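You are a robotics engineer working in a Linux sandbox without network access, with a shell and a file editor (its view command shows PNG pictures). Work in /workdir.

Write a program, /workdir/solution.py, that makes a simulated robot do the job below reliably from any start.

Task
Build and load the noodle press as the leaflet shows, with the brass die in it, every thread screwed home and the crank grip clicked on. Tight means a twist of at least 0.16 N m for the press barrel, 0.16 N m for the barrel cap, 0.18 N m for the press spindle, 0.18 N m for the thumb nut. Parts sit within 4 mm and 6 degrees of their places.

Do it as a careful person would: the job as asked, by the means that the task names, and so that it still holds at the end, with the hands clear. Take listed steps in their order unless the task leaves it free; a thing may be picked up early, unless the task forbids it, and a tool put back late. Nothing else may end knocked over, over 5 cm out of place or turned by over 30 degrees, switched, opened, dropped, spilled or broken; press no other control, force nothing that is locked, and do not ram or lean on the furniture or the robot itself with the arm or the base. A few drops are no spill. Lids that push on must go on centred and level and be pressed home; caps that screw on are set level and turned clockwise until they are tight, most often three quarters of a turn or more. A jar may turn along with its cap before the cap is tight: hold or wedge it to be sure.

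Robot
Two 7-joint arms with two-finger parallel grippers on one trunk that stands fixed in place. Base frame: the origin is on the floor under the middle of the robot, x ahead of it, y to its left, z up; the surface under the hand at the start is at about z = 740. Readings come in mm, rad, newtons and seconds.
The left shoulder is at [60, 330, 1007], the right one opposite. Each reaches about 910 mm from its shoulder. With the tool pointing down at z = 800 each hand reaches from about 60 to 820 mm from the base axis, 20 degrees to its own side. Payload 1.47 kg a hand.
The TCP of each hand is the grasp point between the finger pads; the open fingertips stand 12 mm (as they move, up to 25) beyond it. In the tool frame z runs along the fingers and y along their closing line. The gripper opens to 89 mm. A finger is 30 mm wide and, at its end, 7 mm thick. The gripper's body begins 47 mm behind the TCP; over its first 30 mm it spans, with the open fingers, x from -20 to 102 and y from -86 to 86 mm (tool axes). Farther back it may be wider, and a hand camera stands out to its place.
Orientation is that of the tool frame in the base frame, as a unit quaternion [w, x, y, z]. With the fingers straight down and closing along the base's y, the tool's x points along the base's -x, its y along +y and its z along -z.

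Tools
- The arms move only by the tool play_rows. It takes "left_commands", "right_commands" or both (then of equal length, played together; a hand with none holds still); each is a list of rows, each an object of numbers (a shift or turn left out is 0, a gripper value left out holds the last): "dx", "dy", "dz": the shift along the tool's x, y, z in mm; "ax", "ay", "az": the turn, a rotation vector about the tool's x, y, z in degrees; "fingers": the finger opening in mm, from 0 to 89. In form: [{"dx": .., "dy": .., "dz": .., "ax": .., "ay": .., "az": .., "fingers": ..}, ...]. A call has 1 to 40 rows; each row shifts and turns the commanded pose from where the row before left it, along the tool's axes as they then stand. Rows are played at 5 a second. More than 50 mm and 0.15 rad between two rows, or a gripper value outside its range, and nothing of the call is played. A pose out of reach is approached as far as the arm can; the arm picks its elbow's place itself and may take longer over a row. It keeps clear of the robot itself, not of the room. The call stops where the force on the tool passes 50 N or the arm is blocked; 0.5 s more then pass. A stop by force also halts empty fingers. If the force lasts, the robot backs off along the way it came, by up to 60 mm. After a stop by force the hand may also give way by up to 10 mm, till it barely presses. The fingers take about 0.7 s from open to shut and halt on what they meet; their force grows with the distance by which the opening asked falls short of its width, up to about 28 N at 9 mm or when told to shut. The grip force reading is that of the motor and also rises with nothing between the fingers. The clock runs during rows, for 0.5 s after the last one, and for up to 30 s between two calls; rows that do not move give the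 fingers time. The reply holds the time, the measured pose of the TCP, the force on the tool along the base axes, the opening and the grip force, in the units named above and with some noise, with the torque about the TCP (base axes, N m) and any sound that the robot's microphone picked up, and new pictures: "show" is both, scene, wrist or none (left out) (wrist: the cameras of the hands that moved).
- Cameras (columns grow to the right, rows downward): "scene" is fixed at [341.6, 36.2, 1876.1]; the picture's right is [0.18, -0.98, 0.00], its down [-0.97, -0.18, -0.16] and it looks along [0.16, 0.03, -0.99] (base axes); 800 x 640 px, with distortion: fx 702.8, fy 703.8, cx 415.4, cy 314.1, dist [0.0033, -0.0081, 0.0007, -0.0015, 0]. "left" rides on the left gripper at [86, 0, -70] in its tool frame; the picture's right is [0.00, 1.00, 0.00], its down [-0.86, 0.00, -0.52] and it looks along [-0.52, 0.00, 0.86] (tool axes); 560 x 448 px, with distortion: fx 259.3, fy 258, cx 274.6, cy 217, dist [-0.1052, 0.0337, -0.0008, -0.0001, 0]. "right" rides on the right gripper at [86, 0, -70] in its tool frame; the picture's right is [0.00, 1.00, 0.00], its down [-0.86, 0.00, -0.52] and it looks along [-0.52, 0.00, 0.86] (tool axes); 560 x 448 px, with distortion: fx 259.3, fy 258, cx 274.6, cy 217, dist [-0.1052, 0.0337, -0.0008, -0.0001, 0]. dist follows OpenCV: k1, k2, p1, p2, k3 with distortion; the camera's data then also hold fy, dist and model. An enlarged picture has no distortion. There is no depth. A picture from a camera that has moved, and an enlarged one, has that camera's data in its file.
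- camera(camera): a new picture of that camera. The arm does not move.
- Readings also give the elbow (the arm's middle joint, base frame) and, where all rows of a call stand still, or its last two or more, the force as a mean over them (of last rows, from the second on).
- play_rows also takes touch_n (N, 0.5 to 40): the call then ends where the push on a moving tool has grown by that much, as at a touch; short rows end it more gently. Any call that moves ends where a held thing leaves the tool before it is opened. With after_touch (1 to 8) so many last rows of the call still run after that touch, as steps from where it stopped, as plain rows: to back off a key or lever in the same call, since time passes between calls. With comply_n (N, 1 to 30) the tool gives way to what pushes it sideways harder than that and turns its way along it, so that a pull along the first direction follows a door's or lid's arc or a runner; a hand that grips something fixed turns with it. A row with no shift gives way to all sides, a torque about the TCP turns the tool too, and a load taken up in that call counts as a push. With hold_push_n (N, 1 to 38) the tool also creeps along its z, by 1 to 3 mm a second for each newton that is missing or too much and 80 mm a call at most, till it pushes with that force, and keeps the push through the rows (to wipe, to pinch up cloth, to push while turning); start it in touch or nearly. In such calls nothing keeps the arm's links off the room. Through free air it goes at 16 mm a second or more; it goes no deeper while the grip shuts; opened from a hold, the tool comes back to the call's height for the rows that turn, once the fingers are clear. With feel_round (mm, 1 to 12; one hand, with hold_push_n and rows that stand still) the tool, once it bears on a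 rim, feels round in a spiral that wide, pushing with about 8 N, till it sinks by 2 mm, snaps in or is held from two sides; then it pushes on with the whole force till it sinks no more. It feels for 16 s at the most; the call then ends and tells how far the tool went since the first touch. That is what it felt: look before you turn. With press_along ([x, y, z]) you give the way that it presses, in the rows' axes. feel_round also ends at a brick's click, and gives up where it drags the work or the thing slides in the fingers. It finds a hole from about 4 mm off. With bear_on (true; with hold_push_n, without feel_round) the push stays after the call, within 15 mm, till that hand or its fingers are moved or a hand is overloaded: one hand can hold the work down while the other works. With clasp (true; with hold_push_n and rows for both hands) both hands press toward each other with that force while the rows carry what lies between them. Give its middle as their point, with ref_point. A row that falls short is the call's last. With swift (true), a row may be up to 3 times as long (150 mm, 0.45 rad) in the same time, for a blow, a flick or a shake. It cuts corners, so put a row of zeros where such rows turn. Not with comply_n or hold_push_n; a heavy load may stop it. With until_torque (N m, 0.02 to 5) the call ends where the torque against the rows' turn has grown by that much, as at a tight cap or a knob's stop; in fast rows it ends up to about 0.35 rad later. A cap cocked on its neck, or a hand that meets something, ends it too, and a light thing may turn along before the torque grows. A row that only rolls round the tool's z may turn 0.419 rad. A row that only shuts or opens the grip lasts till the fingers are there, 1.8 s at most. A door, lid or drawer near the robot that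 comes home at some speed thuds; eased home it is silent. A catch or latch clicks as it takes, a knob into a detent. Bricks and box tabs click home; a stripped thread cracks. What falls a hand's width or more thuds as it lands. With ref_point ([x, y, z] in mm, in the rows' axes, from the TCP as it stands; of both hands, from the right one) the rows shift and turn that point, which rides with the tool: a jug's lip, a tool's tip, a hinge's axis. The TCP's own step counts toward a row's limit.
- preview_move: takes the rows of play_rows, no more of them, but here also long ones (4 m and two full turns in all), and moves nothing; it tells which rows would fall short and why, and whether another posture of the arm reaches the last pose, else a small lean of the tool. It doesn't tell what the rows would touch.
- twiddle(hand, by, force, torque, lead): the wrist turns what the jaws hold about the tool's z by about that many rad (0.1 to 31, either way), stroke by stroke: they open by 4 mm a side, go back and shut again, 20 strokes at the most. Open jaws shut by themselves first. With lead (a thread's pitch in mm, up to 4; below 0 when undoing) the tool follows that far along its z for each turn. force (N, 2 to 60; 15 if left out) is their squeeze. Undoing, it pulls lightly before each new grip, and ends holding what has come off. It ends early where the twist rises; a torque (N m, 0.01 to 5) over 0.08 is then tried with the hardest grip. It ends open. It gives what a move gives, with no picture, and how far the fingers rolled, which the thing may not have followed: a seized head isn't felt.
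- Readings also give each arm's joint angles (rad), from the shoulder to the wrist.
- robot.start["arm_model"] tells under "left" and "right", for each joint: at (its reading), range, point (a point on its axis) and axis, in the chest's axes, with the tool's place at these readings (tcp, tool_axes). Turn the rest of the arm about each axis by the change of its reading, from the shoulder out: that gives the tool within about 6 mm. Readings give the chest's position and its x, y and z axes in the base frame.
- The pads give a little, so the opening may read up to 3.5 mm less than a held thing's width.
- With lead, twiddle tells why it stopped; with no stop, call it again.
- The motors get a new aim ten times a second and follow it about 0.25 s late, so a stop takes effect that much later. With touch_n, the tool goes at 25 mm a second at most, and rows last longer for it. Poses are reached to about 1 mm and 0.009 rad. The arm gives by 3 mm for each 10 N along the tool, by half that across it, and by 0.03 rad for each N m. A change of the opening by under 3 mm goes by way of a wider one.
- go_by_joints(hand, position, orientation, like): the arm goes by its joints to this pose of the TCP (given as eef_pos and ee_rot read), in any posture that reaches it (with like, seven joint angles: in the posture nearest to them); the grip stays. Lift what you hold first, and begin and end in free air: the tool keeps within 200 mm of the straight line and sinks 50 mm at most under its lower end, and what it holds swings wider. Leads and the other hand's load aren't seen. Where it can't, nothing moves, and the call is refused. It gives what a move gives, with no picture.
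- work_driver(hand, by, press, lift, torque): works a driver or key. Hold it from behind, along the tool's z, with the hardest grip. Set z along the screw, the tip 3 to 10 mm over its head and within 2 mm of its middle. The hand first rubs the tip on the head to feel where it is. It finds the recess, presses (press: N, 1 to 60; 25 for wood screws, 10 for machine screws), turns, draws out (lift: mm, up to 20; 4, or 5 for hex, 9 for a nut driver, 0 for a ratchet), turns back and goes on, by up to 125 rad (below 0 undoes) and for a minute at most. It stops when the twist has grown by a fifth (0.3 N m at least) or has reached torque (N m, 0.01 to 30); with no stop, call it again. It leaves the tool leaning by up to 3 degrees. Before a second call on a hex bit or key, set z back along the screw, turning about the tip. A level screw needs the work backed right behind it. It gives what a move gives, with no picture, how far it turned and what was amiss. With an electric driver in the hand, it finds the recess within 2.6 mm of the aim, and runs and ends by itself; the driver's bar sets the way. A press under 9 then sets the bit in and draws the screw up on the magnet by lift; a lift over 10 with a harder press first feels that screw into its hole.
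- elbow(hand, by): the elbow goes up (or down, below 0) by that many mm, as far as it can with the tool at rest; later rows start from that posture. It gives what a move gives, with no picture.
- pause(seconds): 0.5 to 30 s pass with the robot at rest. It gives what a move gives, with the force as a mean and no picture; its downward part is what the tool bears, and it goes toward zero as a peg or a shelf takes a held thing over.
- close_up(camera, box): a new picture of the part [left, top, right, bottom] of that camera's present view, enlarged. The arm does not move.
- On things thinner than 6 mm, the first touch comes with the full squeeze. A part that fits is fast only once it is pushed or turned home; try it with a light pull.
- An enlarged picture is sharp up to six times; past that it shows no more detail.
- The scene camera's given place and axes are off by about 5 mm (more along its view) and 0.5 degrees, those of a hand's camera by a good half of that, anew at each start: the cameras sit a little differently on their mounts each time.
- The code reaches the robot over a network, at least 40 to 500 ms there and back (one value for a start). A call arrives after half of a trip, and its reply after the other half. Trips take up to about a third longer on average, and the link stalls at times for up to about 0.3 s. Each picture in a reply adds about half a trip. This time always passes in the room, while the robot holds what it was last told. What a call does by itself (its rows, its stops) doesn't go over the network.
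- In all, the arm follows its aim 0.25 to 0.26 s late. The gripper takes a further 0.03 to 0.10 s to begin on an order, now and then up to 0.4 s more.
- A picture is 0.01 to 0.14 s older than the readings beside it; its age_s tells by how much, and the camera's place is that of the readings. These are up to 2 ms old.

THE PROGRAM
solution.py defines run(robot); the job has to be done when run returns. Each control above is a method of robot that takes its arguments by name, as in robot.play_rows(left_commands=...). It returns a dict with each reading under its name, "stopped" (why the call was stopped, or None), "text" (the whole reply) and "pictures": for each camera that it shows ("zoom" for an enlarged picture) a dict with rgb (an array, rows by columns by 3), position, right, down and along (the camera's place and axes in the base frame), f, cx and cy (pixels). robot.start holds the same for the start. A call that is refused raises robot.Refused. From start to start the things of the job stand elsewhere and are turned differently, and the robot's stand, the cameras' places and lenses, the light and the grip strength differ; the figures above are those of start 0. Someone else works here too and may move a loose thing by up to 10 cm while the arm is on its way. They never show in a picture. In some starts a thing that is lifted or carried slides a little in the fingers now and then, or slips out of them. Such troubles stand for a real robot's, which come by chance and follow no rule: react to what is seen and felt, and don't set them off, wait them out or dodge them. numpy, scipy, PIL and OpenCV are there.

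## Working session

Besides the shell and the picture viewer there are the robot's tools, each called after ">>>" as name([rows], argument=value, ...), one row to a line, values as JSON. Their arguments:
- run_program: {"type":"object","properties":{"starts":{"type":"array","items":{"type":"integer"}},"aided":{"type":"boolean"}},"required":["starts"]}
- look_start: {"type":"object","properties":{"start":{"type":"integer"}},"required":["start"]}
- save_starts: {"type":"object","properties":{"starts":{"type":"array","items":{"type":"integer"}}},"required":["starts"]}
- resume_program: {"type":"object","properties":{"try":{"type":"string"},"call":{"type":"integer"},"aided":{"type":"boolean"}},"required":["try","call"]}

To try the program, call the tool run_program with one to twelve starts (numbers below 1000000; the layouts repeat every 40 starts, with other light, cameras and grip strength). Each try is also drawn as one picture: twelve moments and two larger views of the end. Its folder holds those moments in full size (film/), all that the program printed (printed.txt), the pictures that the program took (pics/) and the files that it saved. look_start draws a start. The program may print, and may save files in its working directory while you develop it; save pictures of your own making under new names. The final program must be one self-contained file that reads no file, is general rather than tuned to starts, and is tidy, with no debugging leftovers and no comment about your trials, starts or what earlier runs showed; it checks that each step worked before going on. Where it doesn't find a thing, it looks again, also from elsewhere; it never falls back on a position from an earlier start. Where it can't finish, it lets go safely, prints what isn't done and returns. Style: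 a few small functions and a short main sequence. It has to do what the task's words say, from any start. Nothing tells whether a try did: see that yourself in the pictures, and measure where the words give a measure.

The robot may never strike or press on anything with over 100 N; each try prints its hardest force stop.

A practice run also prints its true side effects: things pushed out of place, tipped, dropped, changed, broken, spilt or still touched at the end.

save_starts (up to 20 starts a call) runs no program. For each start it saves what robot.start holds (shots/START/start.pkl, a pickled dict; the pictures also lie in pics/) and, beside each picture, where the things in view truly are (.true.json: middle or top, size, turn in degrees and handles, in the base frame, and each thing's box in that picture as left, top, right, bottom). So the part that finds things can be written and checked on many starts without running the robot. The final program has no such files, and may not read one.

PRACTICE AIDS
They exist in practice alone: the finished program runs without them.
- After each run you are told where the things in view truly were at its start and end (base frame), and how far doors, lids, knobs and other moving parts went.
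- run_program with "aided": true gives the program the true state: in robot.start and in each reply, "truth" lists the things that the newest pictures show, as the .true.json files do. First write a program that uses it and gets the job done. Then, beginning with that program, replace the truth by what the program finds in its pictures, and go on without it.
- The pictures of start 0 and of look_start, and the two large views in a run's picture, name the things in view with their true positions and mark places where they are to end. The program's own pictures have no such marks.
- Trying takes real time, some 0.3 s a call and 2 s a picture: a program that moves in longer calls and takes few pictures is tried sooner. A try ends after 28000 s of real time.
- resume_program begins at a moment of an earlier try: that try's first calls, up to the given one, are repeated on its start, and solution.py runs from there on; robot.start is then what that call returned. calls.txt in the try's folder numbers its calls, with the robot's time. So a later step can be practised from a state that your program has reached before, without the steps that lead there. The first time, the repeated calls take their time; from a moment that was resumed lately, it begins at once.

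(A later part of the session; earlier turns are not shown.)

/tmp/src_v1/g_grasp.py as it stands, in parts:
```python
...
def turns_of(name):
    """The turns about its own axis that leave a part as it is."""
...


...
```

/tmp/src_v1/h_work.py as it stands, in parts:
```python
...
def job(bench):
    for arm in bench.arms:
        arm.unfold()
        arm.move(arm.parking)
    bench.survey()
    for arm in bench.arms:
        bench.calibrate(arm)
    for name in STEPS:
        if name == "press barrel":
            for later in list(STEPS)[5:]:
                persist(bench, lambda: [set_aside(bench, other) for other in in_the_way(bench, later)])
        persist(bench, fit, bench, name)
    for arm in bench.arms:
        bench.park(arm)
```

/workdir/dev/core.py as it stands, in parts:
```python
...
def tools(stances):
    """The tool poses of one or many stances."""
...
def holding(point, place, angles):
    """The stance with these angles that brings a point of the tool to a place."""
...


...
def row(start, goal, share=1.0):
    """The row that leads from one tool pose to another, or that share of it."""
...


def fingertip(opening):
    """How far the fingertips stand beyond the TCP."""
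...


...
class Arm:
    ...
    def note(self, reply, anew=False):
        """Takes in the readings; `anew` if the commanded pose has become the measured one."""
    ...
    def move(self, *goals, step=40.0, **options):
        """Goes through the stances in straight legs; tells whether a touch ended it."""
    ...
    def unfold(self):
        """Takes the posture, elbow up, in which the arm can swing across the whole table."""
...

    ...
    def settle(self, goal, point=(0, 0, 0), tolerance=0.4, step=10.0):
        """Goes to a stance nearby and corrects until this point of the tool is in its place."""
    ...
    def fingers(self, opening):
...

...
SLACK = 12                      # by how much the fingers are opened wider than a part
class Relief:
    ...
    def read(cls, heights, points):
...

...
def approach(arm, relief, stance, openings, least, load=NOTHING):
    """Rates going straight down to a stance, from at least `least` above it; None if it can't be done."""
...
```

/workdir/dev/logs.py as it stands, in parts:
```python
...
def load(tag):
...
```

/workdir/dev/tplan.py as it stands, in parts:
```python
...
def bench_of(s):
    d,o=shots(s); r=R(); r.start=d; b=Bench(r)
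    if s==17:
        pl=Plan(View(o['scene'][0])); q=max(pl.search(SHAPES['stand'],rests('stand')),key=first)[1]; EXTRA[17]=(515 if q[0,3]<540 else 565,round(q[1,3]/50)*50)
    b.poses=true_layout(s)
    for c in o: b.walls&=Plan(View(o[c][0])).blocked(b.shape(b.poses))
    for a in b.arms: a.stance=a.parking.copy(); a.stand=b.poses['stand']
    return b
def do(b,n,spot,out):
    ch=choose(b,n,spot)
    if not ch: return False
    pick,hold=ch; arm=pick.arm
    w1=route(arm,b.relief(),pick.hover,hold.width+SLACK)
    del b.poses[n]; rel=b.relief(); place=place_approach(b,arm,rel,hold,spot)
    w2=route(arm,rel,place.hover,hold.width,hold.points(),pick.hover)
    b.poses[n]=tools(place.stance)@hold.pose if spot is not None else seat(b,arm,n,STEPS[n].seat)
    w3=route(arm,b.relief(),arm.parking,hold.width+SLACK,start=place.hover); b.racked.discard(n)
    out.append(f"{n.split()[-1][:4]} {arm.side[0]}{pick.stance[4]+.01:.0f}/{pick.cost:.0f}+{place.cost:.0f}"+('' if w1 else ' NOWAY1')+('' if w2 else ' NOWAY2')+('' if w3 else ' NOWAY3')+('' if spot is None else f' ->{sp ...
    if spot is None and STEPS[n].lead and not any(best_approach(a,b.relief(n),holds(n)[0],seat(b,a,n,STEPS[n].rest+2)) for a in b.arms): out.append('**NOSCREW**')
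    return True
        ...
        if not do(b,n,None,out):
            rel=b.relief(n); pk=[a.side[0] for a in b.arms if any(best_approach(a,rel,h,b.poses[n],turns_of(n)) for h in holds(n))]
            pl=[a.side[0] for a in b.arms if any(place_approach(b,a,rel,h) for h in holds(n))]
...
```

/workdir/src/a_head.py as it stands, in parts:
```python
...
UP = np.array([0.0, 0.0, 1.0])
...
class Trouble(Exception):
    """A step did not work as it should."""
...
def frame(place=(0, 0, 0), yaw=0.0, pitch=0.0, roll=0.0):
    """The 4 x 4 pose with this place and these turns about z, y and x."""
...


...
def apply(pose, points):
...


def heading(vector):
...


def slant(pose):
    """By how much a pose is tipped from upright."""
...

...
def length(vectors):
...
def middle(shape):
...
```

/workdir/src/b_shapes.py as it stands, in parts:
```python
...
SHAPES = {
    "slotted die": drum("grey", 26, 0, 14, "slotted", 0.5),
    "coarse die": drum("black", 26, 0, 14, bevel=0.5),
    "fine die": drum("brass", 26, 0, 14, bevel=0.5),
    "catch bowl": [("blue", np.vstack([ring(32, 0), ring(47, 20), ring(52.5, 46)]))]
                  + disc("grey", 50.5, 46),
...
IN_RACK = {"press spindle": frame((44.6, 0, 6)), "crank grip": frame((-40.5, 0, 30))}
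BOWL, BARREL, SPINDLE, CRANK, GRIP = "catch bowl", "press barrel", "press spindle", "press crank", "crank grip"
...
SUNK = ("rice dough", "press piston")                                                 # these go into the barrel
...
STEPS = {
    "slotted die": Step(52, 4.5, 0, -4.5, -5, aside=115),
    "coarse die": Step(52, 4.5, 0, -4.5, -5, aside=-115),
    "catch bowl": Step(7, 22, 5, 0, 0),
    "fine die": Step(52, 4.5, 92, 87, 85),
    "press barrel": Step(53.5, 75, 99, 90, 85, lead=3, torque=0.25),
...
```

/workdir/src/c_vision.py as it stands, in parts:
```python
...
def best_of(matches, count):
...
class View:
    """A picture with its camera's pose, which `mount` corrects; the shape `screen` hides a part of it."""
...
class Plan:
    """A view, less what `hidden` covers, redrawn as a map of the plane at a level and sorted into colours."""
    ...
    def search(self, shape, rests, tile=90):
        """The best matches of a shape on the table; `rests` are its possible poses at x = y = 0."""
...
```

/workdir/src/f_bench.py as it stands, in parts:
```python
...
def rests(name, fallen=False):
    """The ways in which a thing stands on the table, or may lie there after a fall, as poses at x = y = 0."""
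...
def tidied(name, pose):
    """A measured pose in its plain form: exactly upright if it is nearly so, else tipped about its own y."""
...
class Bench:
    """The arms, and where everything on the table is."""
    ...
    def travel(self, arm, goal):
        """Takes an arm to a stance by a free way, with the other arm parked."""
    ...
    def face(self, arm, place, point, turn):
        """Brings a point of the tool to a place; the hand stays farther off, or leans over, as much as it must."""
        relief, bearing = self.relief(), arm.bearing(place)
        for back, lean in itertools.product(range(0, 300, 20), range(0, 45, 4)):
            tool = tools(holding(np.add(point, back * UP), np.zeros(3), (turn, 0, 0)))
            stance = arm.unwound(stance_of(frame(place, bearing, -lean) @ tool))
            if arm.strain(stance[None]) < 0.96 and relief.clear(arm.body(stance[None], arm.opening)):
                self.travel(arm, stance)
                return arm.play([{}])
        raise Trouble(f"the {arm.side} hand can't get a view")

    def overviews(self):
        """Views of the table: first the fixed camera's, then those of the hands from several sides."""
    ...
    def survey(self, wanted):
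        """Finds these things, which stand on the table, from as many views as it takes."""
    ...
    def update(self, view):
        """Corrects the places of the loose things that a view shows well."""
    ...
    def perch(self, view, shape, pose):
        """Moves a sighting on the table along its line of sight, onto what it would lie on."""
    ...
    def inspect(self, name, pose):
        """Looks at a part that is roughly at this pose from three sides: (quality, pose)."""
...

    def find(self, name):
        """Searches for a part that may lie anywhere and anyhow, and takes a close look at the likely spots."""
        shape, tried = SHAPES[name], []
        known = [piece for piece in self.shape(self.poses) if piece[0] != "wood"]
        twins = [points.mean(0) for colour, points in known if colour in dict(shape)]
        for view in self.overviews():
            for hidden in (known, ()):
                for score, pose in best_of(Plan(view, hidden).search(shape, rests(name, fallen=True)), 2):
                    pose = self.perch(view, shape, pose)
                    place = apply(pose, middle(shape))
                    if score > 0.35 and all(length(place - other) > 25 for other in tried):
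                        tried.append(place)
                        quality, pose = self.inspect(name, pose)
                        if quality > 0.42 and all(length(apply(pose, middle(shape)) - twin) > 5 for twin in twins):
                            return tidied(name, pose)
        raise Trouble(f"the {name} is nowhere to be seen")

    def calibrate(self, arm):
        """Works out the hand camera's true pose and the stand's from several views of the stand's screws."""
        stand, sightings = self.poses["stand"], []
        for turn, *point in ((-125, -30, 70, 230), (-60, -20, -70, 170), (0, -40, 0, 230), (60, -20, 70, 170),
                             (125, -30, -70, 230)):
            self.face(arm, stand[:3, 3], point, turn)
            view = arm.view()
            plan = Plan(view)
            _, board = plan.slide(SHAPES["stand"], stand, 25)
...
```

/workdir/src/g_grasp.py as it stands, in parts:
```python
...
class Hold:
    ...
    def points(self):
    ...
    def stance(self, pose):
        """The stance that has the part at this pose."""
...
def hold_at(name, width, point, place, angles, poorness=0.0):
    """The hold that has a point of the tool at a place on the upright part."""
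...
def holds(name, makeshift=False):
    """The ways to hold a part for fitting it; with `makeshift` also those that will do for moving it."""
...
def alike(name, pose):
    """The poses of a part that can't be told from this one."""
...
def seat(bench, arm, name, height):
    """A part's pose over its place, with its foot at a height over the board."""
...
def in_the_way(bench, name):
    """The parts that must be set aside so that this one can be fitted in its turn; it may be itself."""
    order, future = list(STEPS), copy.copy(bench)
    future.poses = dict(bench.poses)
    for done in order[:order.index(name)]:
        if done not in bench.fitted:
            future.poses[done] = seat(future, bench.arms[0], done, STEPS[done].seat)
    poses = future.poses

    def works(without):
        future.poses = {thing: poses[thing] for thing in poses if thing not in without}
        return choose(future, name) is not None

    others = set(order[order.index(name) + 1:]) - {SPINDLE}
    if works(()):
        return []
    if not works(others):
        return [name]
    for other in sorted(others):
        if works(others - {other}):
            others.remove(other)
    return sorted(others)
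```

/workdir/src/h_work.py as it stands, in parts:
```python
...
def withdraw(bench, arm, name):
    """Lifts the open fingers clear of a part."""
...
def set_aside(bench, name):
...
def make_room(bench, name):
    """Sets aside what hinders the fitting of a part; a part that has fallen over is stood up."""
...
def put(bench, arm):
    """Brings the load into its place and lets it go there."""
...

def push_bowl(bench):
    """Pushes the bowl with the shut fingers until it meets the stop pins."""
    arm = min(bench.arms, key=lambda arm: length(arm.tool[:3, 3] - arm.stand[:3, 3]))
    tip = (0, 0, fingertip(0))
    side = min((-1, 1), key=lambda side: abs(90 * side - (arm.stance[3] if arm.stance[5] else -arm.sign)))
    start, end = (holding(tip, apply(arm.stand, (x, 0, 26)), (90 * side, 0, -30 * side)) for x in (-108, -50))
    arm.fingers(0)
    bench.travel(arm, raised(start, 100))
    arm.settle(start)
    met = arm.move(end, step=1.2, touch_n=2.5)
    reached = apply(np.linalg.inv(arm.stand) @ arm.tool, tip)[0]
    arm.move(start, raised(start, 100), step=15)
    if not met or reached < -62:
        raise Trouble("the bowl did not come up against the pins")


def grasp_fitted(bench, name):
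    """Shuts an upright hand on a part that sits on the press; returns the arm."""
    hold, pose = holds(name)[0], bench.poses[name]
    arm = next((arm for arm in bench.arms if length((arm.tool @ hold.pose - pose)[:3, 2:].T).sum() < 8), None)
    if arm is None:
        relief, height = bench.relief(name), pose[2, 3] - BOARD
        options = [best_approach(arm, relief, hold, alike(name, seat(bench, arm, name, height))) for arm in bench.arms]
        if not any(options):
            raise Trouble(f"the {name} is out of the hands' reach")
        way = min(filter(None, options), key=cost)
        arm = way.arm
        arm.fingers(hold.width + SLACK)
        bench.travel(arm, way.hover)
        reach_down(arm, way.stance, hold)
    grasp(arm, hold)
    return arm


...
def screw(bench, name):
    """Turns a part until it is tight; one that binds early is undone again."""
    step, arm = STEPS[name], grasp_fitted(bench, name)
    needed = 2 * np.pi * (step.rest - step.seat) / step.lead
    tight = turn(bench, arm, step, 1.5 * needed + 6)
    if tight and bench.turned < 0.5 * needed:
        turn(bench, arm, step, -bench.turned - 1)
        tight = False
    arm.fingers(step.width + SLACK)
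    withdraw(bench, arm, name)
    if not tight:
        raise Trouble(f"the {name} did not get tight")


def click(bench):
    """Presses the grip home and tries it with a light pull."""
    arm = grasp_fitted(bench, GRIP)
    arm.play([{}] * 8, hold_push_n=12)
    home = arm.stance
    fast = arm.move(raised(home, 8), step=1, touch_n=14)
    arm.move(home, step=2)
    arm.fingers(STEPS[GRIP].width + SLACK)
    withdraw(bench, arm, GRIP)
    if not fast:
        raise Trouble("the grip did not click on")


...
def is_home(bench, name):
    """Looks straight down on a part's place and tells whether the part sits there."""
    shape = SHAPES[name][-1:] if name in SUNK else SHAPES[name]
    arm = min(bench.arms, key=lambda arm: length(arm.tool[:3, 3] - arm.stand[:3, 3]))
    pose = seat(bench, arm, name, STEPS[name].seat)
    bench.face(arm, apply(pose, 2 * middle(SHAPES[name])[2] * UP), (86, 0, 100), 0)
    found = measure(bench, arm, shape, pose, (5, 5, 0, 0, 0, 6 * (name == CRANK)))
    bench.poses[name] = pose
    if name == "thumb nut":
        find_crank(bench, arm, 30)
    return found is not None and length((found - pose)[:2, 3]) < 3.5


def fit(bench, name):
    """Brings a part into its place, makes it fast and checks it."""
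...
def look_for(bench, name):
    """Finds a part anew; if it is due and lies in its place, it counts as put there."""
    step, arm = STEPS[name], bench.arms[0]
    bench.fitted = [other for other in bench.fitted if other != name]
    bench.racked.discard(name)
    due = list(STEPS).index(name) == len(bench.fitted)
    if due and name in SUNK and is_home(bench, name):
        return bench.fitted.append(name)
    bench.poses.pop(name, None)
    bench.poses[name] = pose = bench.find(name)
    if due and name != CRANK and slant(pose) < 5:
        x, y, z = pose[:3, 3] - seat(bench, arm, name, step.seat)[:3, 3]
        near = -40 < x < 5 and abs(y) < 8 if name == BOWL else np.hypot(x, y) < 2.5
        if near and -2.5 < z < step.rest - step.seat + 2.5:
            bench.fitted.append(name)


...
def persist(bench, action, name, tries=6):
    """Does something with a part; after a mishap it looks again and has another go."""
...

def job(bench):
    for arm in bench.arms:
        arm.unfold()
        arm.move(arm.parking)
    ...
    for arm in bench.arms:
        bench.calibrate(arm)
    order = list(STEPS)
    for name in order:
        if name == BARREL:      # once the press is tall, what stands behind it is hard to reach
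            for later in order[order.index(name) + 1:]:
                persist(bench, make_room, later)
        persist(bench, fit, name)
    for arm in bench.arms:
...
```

```bash
cd /workdir && python - <<'E'
p='src/h_work.py'; s=open(p).read()
a=s.index('def push_bowl'); b=s.index('def grasp_fitted')
s=s[:a]+'''def push_bowl(bench):
    """Pushes the bowl with the shut fingers until it meets the stop pins."""
    tip, relief = (0, 0, fingertip(0)), bench.relief()
    ways = [approach(arm, relief, holding(tip, apply(arm.stand, (-105, 0, 26)), (90 * side, 0, -30 * side)), [0], 60)
            for arm in bench.arms for side in (-1, 1)]
    if not any(ways):
        raise Trouble("there is no room to push the bowl")
    way = min(filter(None, ways), key=lambda way: way.cost + 0.05 * length(way.hover - way.arm.stance))
    arm = way.arm
    arm.fingers(0)
    bench.travel(arm, way.hover)
    arm.settle(way.stance)
    met = arm.move(way.stance + (*55 * arm.stand[:3, 0], 0, 0, 0), step=1.2, touch_n=2.5)
    reached = apply(np.linalg.inv(arm.stand) @ arm.tool, tip)[0]
    arm.move(way.stance, way.hover, step=15)
    if not met or reached < -62:
        raise Trouble("the bowl did not come up against the pins")


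'''+s[b:]
s=s.replace("if length((arm.tool @ hold.pose - pose)[:3, 2:].T).sum() < 8), None)","if length((arm.tool @ hold.pose - pose)[:3, 3]) < 8), None)")
s=s.replace('''        tight = False
    arm.fingers(step.width + SLACK)
''','''        arm.fingers(step.width + SLACK)
        tight = False
''')
s=s.replace("step=1, touch_n=14)","step=1, touch_n=7)")
s=s.replace('''    shape = SHAPES[name][-1:] if name in SUNK else SHAPES[name]
    arm = min(''','''    shape = SHAPES[name]
    arm = min(''').replace("2 * middle(SHAPES[name])[2] * UP), (86","2 * middle(shape)[2] * UP), (86")
s=s.replace('''    bench.poses[name] = pose = bench.find(name)
    if due and name != CRANK and slant(pose) < 5:
        x, y, z = pose[:3, 3] - seat(bench, arm, name, step.seat)[:3, 3]
''','''    home = [seat(bench, arm, name, step.seat)] if due else []
    bench.poses[name] = pose = bench.find(name, home)
    if due and name != CRANK and slant(pose) < 5:
        x, y, z = (pose - home[0])[:3, 3]
''')
s=s.replace('''def job(bench):''','''def look_ahead(bench, name):
    """Makes room for all parts after this one: what stands behind the press is hard to reach once it is tall."""
    order = list(STEPS)
    for later in order[order.index(name) + 1:]:
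        make_room(bench, later)


def job(bench):''')
s=s.replace('''    order = list(STEPS)
    for name in order:
        if name == BARREL:      # once the press is tall, what stands behind it is hard to reach
            for later in order[order.index(name) + 1:]:
                persist(bench, make_room, later)
''','''    for name in STEPS:
        if name == BARREL:
            persist(bench, look_ahead, name)
''')
open(p,'w').write(s)
p='src/f_bench.py'; s=open(p).read()
s=s.replace('''        for back, lean in itertools.product(range(0, 300, 20), range(0, 45, 4)):
''','''        for back, lean in sorted(itertools.product(range(0, 300, 20), range(0, 45, 4)), key=lambda by: by[0] + 6 * by[1]):
''')
a=s.index('    def find(self'); b=s.index('    def calibrate')
s=s[:a]+'''    def sightings(self, name, guesses):
        """Rough poses at which a part may lie: those on the open table, the guesses, those on other things."""
        shape, known = SHAPES[name], [piece for piece in self.shape(self.poses) if piece[0] != "wood"]
        for view in self.overviews():
            for hidden in (known, ()):
                matches = best_of(Plan(view, hidden).search(shape, rests(name, fallen=True)), 3)
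                yield from (self.perch(view, shape, pose) for score, pose in matches if score > 0.4)
                yield from guesses

    def find(self, name, guesses):
        """Searches for a part that may lie anywhere and anyhow, and returns its pose."""
        shape, centre, tried = SHAPES[name], middle(SHAPES[name]), []
        twins = [points.mean(0) for colour, points in self.shape(self.poses) if colour in dict(shape)]
        for pose in self.sightings(name, guesses):
            if all(length(apply(pose, centre) - place) > 25 for place in tried):
                tried.append(apply(pose, centre))
                quality, pose = self.inspect(name, pose)
                if quality > 0.42 and all(length(apply(pose, centre) - place) > 5 for place in twins):
                    return tidied(name, pose)
        raise Trouble(f"the {name} is nowhere to be seen")

'''+s[b:]
open(p,'w').write(s)
E
cat > dev/shim.py <<'E'
# ================================================================ DEV SHIM
import pickle, time, traceback, builtins, random
np.set_printoptions(precision=1, suppress=True, linewidth=200)
TRACE = open('trace.txt', 'w')
def print(*a, **k): builtins.print(*a, file=TRACE, flush=True)
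LOG = []; JOINTS = []; TRUTH = {}; NOW = [0.0]; EVENTS = []; ARMS = []; ROBOT = []; T0 = time.time()
class Proxy:
    def __init__(self, robot):
        self._r = robot; self.start = robot.start; self.Refused = robot.Refused; self.n = 0
        self._truth(robot.start)
    def _truth(self, r):
        for t in r.get('truth', []) or []:
            TRUTH[t['name']] = t
    def __getattr__(self, name):
        f = getattr(self._r, name)
        def call(**k):
            r = f(**k); self.n += 1
            self._truth(r); NOW[0] = r.get('time', NOW[0])
            if name not in ('camera', 'close_up'):
                extra = [l for l in r['text'].split('\n') if l and (not l.startswith(('left', 'right', 'time', 'chest', 'truth', 'stops so far')) or 'reach' in l)]
                for sd in ('left', 'right'):
                    if sd + '_joint angles' in r: JOINTS.append(list(r[sd + '_joint angles']) + [r[sd + '_elbow'][1]])
                if extra:
                    side = 'left' if 'left_commands' in k or k.get('hand') == 'left' else 'right'
                    txt = ' | '.join(e[:150] for e in extra).replace('the force on the tool changed by as much as was asked', 'TOUCH').replace('; the commanded pose is now the measured one', '')
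                    print(f'   [{self.n} t{NOW[0]:.0f}]', name[:7], *[f'{a}={b}' for a, b in k.items() if a in ('touch_n', 'feel_round', 'by', 'hold_push_n')], r[side + '_eef_pos'], 'F', r[side + '_ft_force'], r[side + '_opening'], txt)
            return r
        return call
_View_init = View.__init__
def _init(self, picture, *a, **k):
    _View_init(self, picture, *a, **k); self.index = len(LOG)
    LOG.append(dict(view=self, t=NOW[0], truth=dict(TRUTH), arms=[(a.side, a.tool.copy(), a.opening, a.load and (a.load.name, a.load.pose.copy())) for a in ARMS], by=[f.name for f in traceback.extract_stack()[-8:-1]],
                    poses=BENCH and {k: v.copy() for k, v in BENCH[0].poses.items()}))
View.__init__ = _init
BENCH = []
_Arm_init = Arm.__init__
def _ainit(self, *a):
    _Arm_init(self, *a); ARMS.append(self)
Arm.__init__ = _ainit
def dump(extra=None):
    out = []
    for l in LOG:
        v = l['view']
        out.append({**{k: x for k, x in l.items() if k != 'view'}, 'picture': v.picture, 'mount': np.linalg.inv(v.given) @ v.pose,
                    'screen': v.screen, 'table': v.table})
    pickle.dump(dict(views=out, extra=extra), open('log.pkl', 'wb'))
def tstr(name):
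    t = TRUTH.get(name)
    return t and f"T{[int(x) for x in t['centre']]} yaw{t['yaw']:.0f} tilt{t['tilt']} z{[int(x) for x in t['foot_top_z']]}"
def name_of(shape): return next((n for n in SHAPES if SHAPES[n] is shape), CRANK)
_refine = refine
def refine(views, shape, pose, spans, pivot=None):
    q, found = _refine(views, shape, pose, spans, pivot)
    by = [f.name for f in traceback.extract_stack()[:-1]]
    if 'calibrate' not in by and 'locate' not in by:
        name = name_of(shape)
        LOG[-1].update(name=name, shape=shape, pose=pose, spans=spans, pivot=pivot, found=found, q=q)
        pv = frame(pose[:3, 3]) if pivot is None else pivot
        ch = np.array(list(row(pv, found @ np.linalg.inv(pose) @ pv).values()))[np.flatnonzero(spans)]
        print(f' see#{len(LOG)-1} t{NOW[0]:.0f} {by[-2]} {name} q{q:.2f} mid{apply(found, middle(SHAPES[name]))} yaw{heading(found[:3, 0]):.0f} change{ch}', tstr(name))
    return q, found
_locate = locate
def locate(views, shape, starts):
    t = time.time(); q, found = _locate(views, shape, starts); name = name_of(shape)
    LOG[-1].update(locate=(name, [v.index for v in views], starts[0], q, found))
    print(f' locate#{len(LOG)-1} t{NOW[0]:.0f} {name} q{q:.2f} from{apply(starts[0], middle(shape)).round()} mid{apply(found, middle(shape))} slant{slant(found):.0f} ({time.time()-t:.0f}s)', tstr(name))
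    return q, found
def traced(f):
    def g(*a, **k):
        arm = next((x for x in a if isinstance(x, Arm)), None)
        print(f'{f.__name__} t{NOW[0]:.0f} r{time.time() - T0:.0f} #{ROBOT[0].n}', *[x for x in a if isinstance(x, str)], *((arm.side, arm.stance.round()) if arm else ()))
        r = f(*a, **k)
        if f.__name__ == 'insert': print('  inserted', r, apply(arm.tool, arm.load.pose[:3, 3]), 'aim', a[1][:3, 3])
        if f.__name__ == 'take': print('  took', r.side, r.stance.round(), r.opening)
        return r
    return g
for _n in ('take', 'insert', 'screw', 'push_bowl', 'recover', 'click', 'set_down', 'look_for'):
    if _n in globals(): globals()[_n] = traced(globals()[_n])
_Trouble_init = Trouble.__init__
def _tinit(self, text):
    _Trouble_init(self, text); EVENTS.append(f't{NOW[0]:.0f} {text}'); print('!!', text)
Trouble.__init__ = _tinit
_calibrate = Bench.calibrate
def _cal(self, arm):
    _calibrate(self, arm); t = TRUTH.get('dough saucer')
    print('calibrated', arm.side, arm.stand[:3, 3], 'saucer says', t and np.add(t['centre'][:2], (25, 230)), 'offset', self.offset)
Bench.calibrate = _cal
ENDZ = {"slotted die": 762, "coarse die": 762, "catch bowl": 783, "fine die": 852, "press barrel": 898, "rice dough": 888, "press piston": 932, "barrel cap": 952.5, "press spindle": 1001, "press crank": 1047, "thumb nut": 1048, "crank grip": 1061}
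def verdict(bench):
    bad = []
    for n, z in ENDZ.items():
        t = TRUTH.get(n)
        if not t: continue
        want = apply(bench.poses['stand'], (0, STEPS[n].aside + {CRANK: -34, GRIP: -70}.get(n, 0), 0)); want[2] = z
        e = np.array(t['centre']) - want
        if length(e) > 3.5 or 4 < t['tilt'] < 176: bad.append(f"{n.split()[-1]}{e.round().astype(int)}t{t['tilt']}")
    return ('BAD ' + ' '.join(bad[:3]) + f' ({len(bad)})' if bad else 'GOOD') + f" crank yaw {TRUTH.get(CRANK, {}).get('yaw')}"
def drive(robot, main):
    robot = Proxy(robot); ROBOT.append(robot); bench = Bench(robot); BENCH.append(bench); end = 'ran'
    try: main(bench)
    except Exception as e:
        print(traceback.format_exc()); end = repr(e)[:80]
    robot.camera(camera='scene')
    print('JOINTS', np.min(JOINTS, 0), np.max(JOINTS, 0))
    line = f"{end} t{NOW[0]:.0f} r{time.time() - T0:.0f} events {len(EVENTS)} " + (verdict(bench) if 'stand' in bench.poses else '')
    print('END', line); builtins.print(line)
    dump(bench.poses)
E
cat > dev/x2.py <<'E'
def run(robot): drive(robot, job)
E
cat > dev/drops.py <<'E'
# deliberate drops, for testing the recovery only
DROP = dict(left=None, done=set(), chance=1.0)
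_take = take
def take(bench, name, spot=None):
    DROP['left'] = None
    arm = _take(bench, name, spot)
    if name not in DROP['done'] and spot is None:
        DROP['done'].add(name)
        if random.random() < DROP['chance']: DROP['left'] = random.randint(1, 16)
    return arm
_play = Arm.play
def _dplay(self, rows, **o):
    if self.load and DROP['left'] is not None and not o:
        if DROP['left'] <= len(rows):
            k = DROP['left'] - 1; DROP['left'] = None; hold = self.load
            rows = [dict(r) for r in rows[:k + 2]]; rows[k]['fingers'] = min(89, hold.width + 14); self.load = None
            _play(self, rows); self.note(self.robot.play_rows(**{self.side + '_commands': [{}]}), anew=True)
            print('DROP', hold.name, 'hand at', self.stance.round())
            raise Trouble(f"the {hold.name} slipped out of the fingers (test)")
        DROP['left'] -= len(rows)
    return _play(self, rows, **o)
Arm.play = _dplay
E
cat > dev/x3.py <<'E'
def run(robot):
    random.seed(str(robot.start['left_eef_pos'])); drive(robot, job)
E
cat > dev/pr.sh <<'E'
#!/bin/bash
cut -c1-${2:-200} /workdir/runs/$1/trace.txt
E
cat > /tmp/x4.py <<'E'
# experiment: what happens to the spindle while the nut is screwed on
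def yaws(tag):
    ROBOT[0].camera(camera='scene')
    print(tag, [(n[-5:], TRUTH[n]['yaw'], TRUTH[n]['tilt'], TRUTH[n]['centre'][2]) for n in (SPINDLE, CRANK, 'thumb nut') if n in TRUTH])
def curve(arm, sign, count, stepdeg=1.0, limit=0.3):
    out = []
    for i in range(count):
        r = ROBOT[0].play_rows(**{arm.side + '_commands': [{'az': sign * stepdeg}, {}, {}]}); arm.note(r, anew=True)
        out.append(r[arm.side + '_ft_torque'][2])
        if abs(out[-1]) > limit: break
    print('curve', sign, [round(x, 2) for x in out])
def main(bench):
    for arm in bench.arms:
        arm.unfold(); arm.move(arm.parking)
    bench.survey([name for name in SHAPES if name not in IN_RACK])
    for arm in bench.arms: bench.calibrate(arm)
    for n in ('slotted die', 'coarse die', BOWL, 'rice dough', 'press piston'): pass
    for name in ('fine die', BARREL, 'barrel cap', SPINDLE):
        for other in in_the_way(bench, name): set_aside(bench, other)
        fit(bench, name)
    yaws('spindle tight')
    fit(bench, CRANK); yaws('crank on')
    put(bench, take(bench, 'thumb nut')); yaws('nut on')
    arm = grasp_fitted(bench, 'thumb nut')
    for i in range(20):
        r = bench.robot.twiddle(hand=arm.side, by=5, force=20, torque=0.27, lead=1.25); arm.note(r, anew=True)
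        ROBOT[0].camera(camera=arm.side); yaws(f'tw{i}')
        if r['stopped']: break
    arm.fingers(0); curve(arm, 1, 25); yaws('nut turned on'); arm.fingers(41); yaws('open')
    withdraw(bench, arm, 'thumb nut')
    # the spindle's collar, from the side
    hold = hold_at(SPINDLE, 26, (0, 0, fingertip(26) - 7), (0, 0, 69), (0, 0, 0))
    is_home(bench, 'thumb nut')
def run(robot): drive(robot, main)
E
sed -i 's/^    for done in order\[:order.index(name)\]:/    for done in order[:order.index(name)]:/' src/g_grasp.py
bash dev/build.sh; cd dev; export OMP_NUM_THREADS=1; python - <<'E'
s=open('tplan.py').read()
s=s.replace("b.walls&=","b.tall&=").replace("alike_","").replace("b.poses[n]=tools(place.stance)@hold.pose if spot","b.poses[n]=tidied(n,tools(place.stance)@hold.pose) if spot").replace("f' ->{spot[:2,3]} w","f' ->{spot[:2]} w")
s=s.replace("holds(n)[0],seat(b,a,n,STEPS[n].rest+2))","holds(n)[0],alike(n,seat(b,a,n,STEPS[n].rest)))").replace("h,b.poses[n],turns_of(n))","h,alike(n,b.poses[n]))")
open('tplan.py','w').write(s)
E
(python tplan.py "[0,1,2]" > /tmp/o1 2>&1 & python tplan.py "[6,10,12]" > /tmp/o2 2>&1; wait); cat /tmp/o1 /tmp/o2
```

```text
0 [515.  50.] 61 die l15/13+17|die l-15/15+17|bowl r0/26+27|die l0/6+6|barr l0/7+7|doug l0/6+7|pist r0/6+6|cap r45/26+24|spin l0/8+7|cran r0/7+14|nut l15/16+12|grip r15/15+15
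1 [515. -50.] 86 die l15/12+16|die l-15/12+23|barr l0/7+7 ->[520. 240.] w53.5|bowl l0/26+27|die l0/6+6|barr l0/7+7|doug r0/6+7|pist r15/14+12|cap r0/8+6|spin r0/8+7|cran r0/9+11|nut r0/8+6|grip r15/15+15
2 [565. 100.] 57 die l0/6+19|die l0/7+18|bowl r0/26+27|die l15/14+12|barr l0/7+7|doug r15/12+13|pist l0/9+6|cap l0/6+6|spin l15/15+13|cran r30/22+24|nut l45/28+24|grip r15/12+16
6 [ 515. -100.] 69 die l0/6+20|die r15/13+18|bowl l0/26+27|die l0/6+6|barr r0/7+7|doug l0/6+9|pist r0/6+6|cap r15/15+12|spin r0/7+7|cran r0/9+11|nut r15/17+12|grip r0/7+6
10 [515. -50.] 88 die l-15/12+18|die l15/12+24|doug l0/6+6 ->[ 340. -210.] w44.5|bowl l0/26+27|die r30/19+18|barr l0/7+7|doug l0/6+7|pist r0/6+6|cap r0/7+6|spin r0/7+7|cran r0/12+11|nut l0/9+9|grip r0/6+6
12 [565.   0.] 53 die l15/12+16|die l0/6+20|bowl r0/28+27|die l0/7+6|barr l30/22+19|doug r0/6+8|pist r15/13+12|cap r0/10+7|spin r0/10+11|cran r15/17+18|nut r0/7+9|grip r0/9+9
```

```bash
cd /workdir; ls; ls dev src; wc -l src/*.py; cat src/a_head.py src/b_shapes.py
```

```text
dev
pics
runs
shots
solution.py
src
start0
dev:
build.sh
cam7.npy
cam7left.npy
cam7right.npy
colstat.py
core.py
data.py
drops.py
e1.py
e2.py
explib.py
logs.py
meas.py
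meas2.py
meas3.py
meas4.py
meas5.py
mont.py
mount7.npy
pr.sh
shim.py
show.py
t_hand.py
t_s.py
t_take.py
t_wall.py
t_wall2.py
tcal.py
tcal2.py
tdet.py
tdet2.py
tplan.py
vcol.py
x1.py
x2.py
x3.py

src:
a_head.py
b_shapes.py
c_vision.py
d_arm.py
e_plan.py
f_bench.py
g_grasp.py
h_work.py
  108 src/a_head.py
   70 src/b_shapes.py
  266 src/c_vision.py
  208 src/d_arm.py
  105 src/e_plan.py
  219 src/f_bench.py
  152 src/g_grasp.py
  369 src/h_work.py
 1497 total
"""Builds and loads the noodle press. Lengths are in mm, angles in degrees, forces in N."""
import copy
import functools
import heapq
import itertools
import re
from dataclasses import dataclass

import cv2
import numpy as np
from scipy.ndimage import gaussian_filter1d, map_coordinates, zoom
from scipy.optimize import least_squares
from scipy.spatial.transform import Rotation

TABLE, BOARD = 740.0, 760.0
UP = np.array([0.0, 0.0, 1.0])
NOTHING = np.empty((0, 3))


class Trouble(Exception):
    """A step did not work as it should."""


# ---------------------------------------------------------------- geometry

def frame(place=(0, 0, 0), yaw=0.0, pitch=0.0, roll=0.0):
    """The 4 x 4 pose with this place and these turns about z, y and x."""
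    pose = np.eye(4)
    pose[:3, :3] = Rotation.from_euler("ZYX", [yaw, pitch, roll], degrees=True).as_matrix()
    pose[:3, 3] = place
    return pose


def twist(motion):
    """The pose for a small motion: three shifts, then a rotation vector."""
    pose = frame(motion[:3])
    pose[:3, :3] = Rotation.from_rotvec(motion[3:], degrees=True).as_matrix()
    return pose


def turned(pose, point, **angles):
    """The pose turned about the base's axes through a point of its own."""
    place = apply(pose, point)
    return frame(place, **angles) @ frame(-place) @ pose


def apply(pose, points):
    return np.asarray(points, float) @ pose[:3, :3].T + pose[:3, 3]


def heading(vector):
    return np.degrees(np.arctan2(vector[1], vector[0]))


def slant(pose):
    """By how much a pose is tipped from upright."""
    return np.degrees(np.arccos(np.clip(pose[2, 2], -1, 1)))


def wrap(angle):
    return (angle + 180) % 360 - 180


def length(vectors):
    return np.linalg.norm(vectors, axis=-1)


# A shape is a list of convex pieces, each a colour and its corner points.

def ring(radius, z, x=0.0, y=0.0):
    turn = np.linspace(0, 2 * np.pi, 48, endpoint=False)
    return np.c_[x + radius * np.cos(turn), y + radius * np.sin(turn), np.full(48, z)]


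def disc(colour, radius, z, x=0.0, y=0.0):
    return [(colour, ring(radius, z, x, y))]


def drum(colour, radius, low, high, top=None, bevel=0.0, x=0.0):
    side = np.vstack([ring(radius - bevel, low, x), ring(radius, low + bevel, x),
                      ring(radius, high - bevel, x), ring(radius - bevel, high, x)])
    return (disc(colour, radius - bevel, low, x) + [(colour, side)]
            + disc(top or colour, radius - bevel, high, x))


def block(colour, xs, ys, zs):
    return [(colour, np.array(list(itertools.product(xs, ys, zs)), float))]


def moved(shape, pose):
    return [(colour, apply(pose, points)) for colour, points in shape]


def points_of(shape):
    return np.vstack([points for _, points in shape])


def middle(shape):
    points = points_of(shape)
    return (points.min(0) + points.max(0)) / 2


def resting(shape, pose, spot):
    """The pose shifted so that the shape has its middle over a spot and its lowest point at the spot's height."""
    lowest = apply(pose, points_of(shape))[:, 2].min()
    return frame(np.subtract(spot, (*apply(pose, middle(shape))[:2], lowest))) @ pose


# ---------------------------------------------------------------- the things

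SHAPES = {
    "slotted die": drum("grey", 26, 0, 14, "slotted", 0.5),
    "coarse die": drum("black", 26, 0, 14, bevel=0.5),
    "fine die": drum("brass", 26, 0, 14, bevel=0.5),
    "catch bowl": [("blue", np.vstack([ring(32, 0), ring(47, 20), ring(52.5, 46)]))]
                  + disc("grey", 50.5, 46),
    "press barrel": drum("mirror", 34.5, 0, 17, "steel") + drum("mirror", 26.7, 17, 105, "steel")[1:]
                    + disc("steel", 24.5, 105.1),
    "rice dough": drum("grey", 22.5, 0, 58, "plain", 3),
    "press piston": drum("red", 23.5, 0, 11, bevel=0.5) + drum("red", 8, 11, 31, bevel=0.5)[1:],
    "barrel cap": drum("mirror", 30.5, 0, 16.3, "grey", 0.5) + drum("grey", 12, 16.3, 28)[1:]
                  + disc("hole", 6.35, 28.1) + disc("mirror", 27, -0.1),
    "press spindle": drum("brass", 12.6, 61.5, 79.5) + drum("steel", 6, 0, 61.5)
                     + drum("steel", 5.2, 79.5, 88.5)[1:] + drum("steel", 3.9, 88.5, 106.5, bevel=0.7)[1:],
    "press crank": block("red", (10, 63), (-7, 7), (2, 10)) + drum("red", 11, 0, 12)
                   + disc("hole", 5.5, 12.1) + drum("red", 9, 0, 12, x=70)
                   + drum("steel", 4, 12, 39, bevel=1.2, x=70)[1:],
    "thumb nut": drum("brass", 15, 0, 15, bevel=0.5) + disc("hole", 4.2, 15.1),
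    "crank grip": [("beech", np.vstack([ring(8.8, 0), ring(11.4, 14), ring(11.4, 30), ring(8, 42)]))]
                  + disc("beech", 8, 42) + disc("beech", 8.8, 0) + disc("hole", 4.5, -0.1),
    "saucer": drum("green", 46, 0, 14),
    "rack": block("wood", (-70, 70), (-25, 25), (0, 30)),
    "stand": block("wood", (-68, 68), (-148, 148), (-20, 0))
             + [("grey", np.vstack([ring(36, 85), ring(12, 85, y=69), ring(12, 85, y=-69)]))]
             + disc("mirror", 30, 92) + disc("mirror", 7, 95, y=69) + disc("mirror", 7, 95, y=-69)
             + disc("mirror", 4, 45, 45, 36) + disc("mirror", 4, 45, 45, -36),
}
SCREWS = [disc("grey", 4.65, 1.4, x, y) for x in (-56, 56) for y in (-136, 136)]
IN_RACK = {"press spindle": frame((44.6, 0, 6)), "crank grip": frame((-40.5, 0, 30))}
BOWL, BARREL, SPINDLE, CRANK, GRIP = "catch bowl", "press barrel", "press spindle", "press crank", "crank grip"
REVERSIBLE = ("slotted die", "coarse die", "fine die", "rice dough", "thumb nut")     # alike at both ends
SUNK = ("rice dough", "press piston")                                                 # these go into the barrel
WALLS = block("wall", (-700, 700), (740, 1100), (0, 900))       # beside the table, in the stand's frame
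PIN = frame((70, 0, 12))        # the grip's place on the crank
# Where a part that lies on its side is held: the width there and the place, if that isn't its middle.
WAISTS = {"press piston": (47, (0, 0, 5.5)), "barrel cap": (61.5, (0, 0, 8)), SPINDLE: (26, (0, 0, 70)),
          CRANK: (8, (70, 0, 30))}


@dataclass(frozen=True)
class Step:
    """How a part goes in. `rim`, `rest` and `seat` are heights of its foot over the stand's board."""
    width: float                # between the fingers
    bite: float                 # the fingertips' height over its foot
    rim: float                  # where it reaches the mouth of its place
    rest: float                 # where it is let go
    seat: float                 # where it is home
    aside: float = 0.0          # its place along the board
    lead: float = 0.0           # its thread's pitch
    torque: float = 0.0


STEPS = {
    "slotted die": Step(52, 4.5, 0, -4.5, -5, aside=115),
    "coarse die": Step(52, 4.5, 0, -4.5, -5, aside=-115),
    "catch bowl": Step(7, 22, 5, 0, 0),
    "fine die": Step(52, 4.5, 92, 87, 85),
    "press barrel": Step(53.5, 75, 99, 90, 85, lead=3, torque=0.25),
    "rice dough": Step(44.5, 42, 190, 152, 99),
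    "press piston": Step(16, 19, 190, 174, 157),
    "barrel cap": Step(61.5, 4, 190, 183, 178, lead=3, torque=0.25),
    "press spindle": Step(26, 63, 206, 200, 188, lead=4, torque=0.27),
    "press crank": Step(22, 2.5, 295, 268, 268),
    "thumb nut": Step(29, 3.5, 295, 288, 280, lead=1.25, torque=0.27),
    "crank grip": Step(22.5, 20, 307, 280, 280),
}
```

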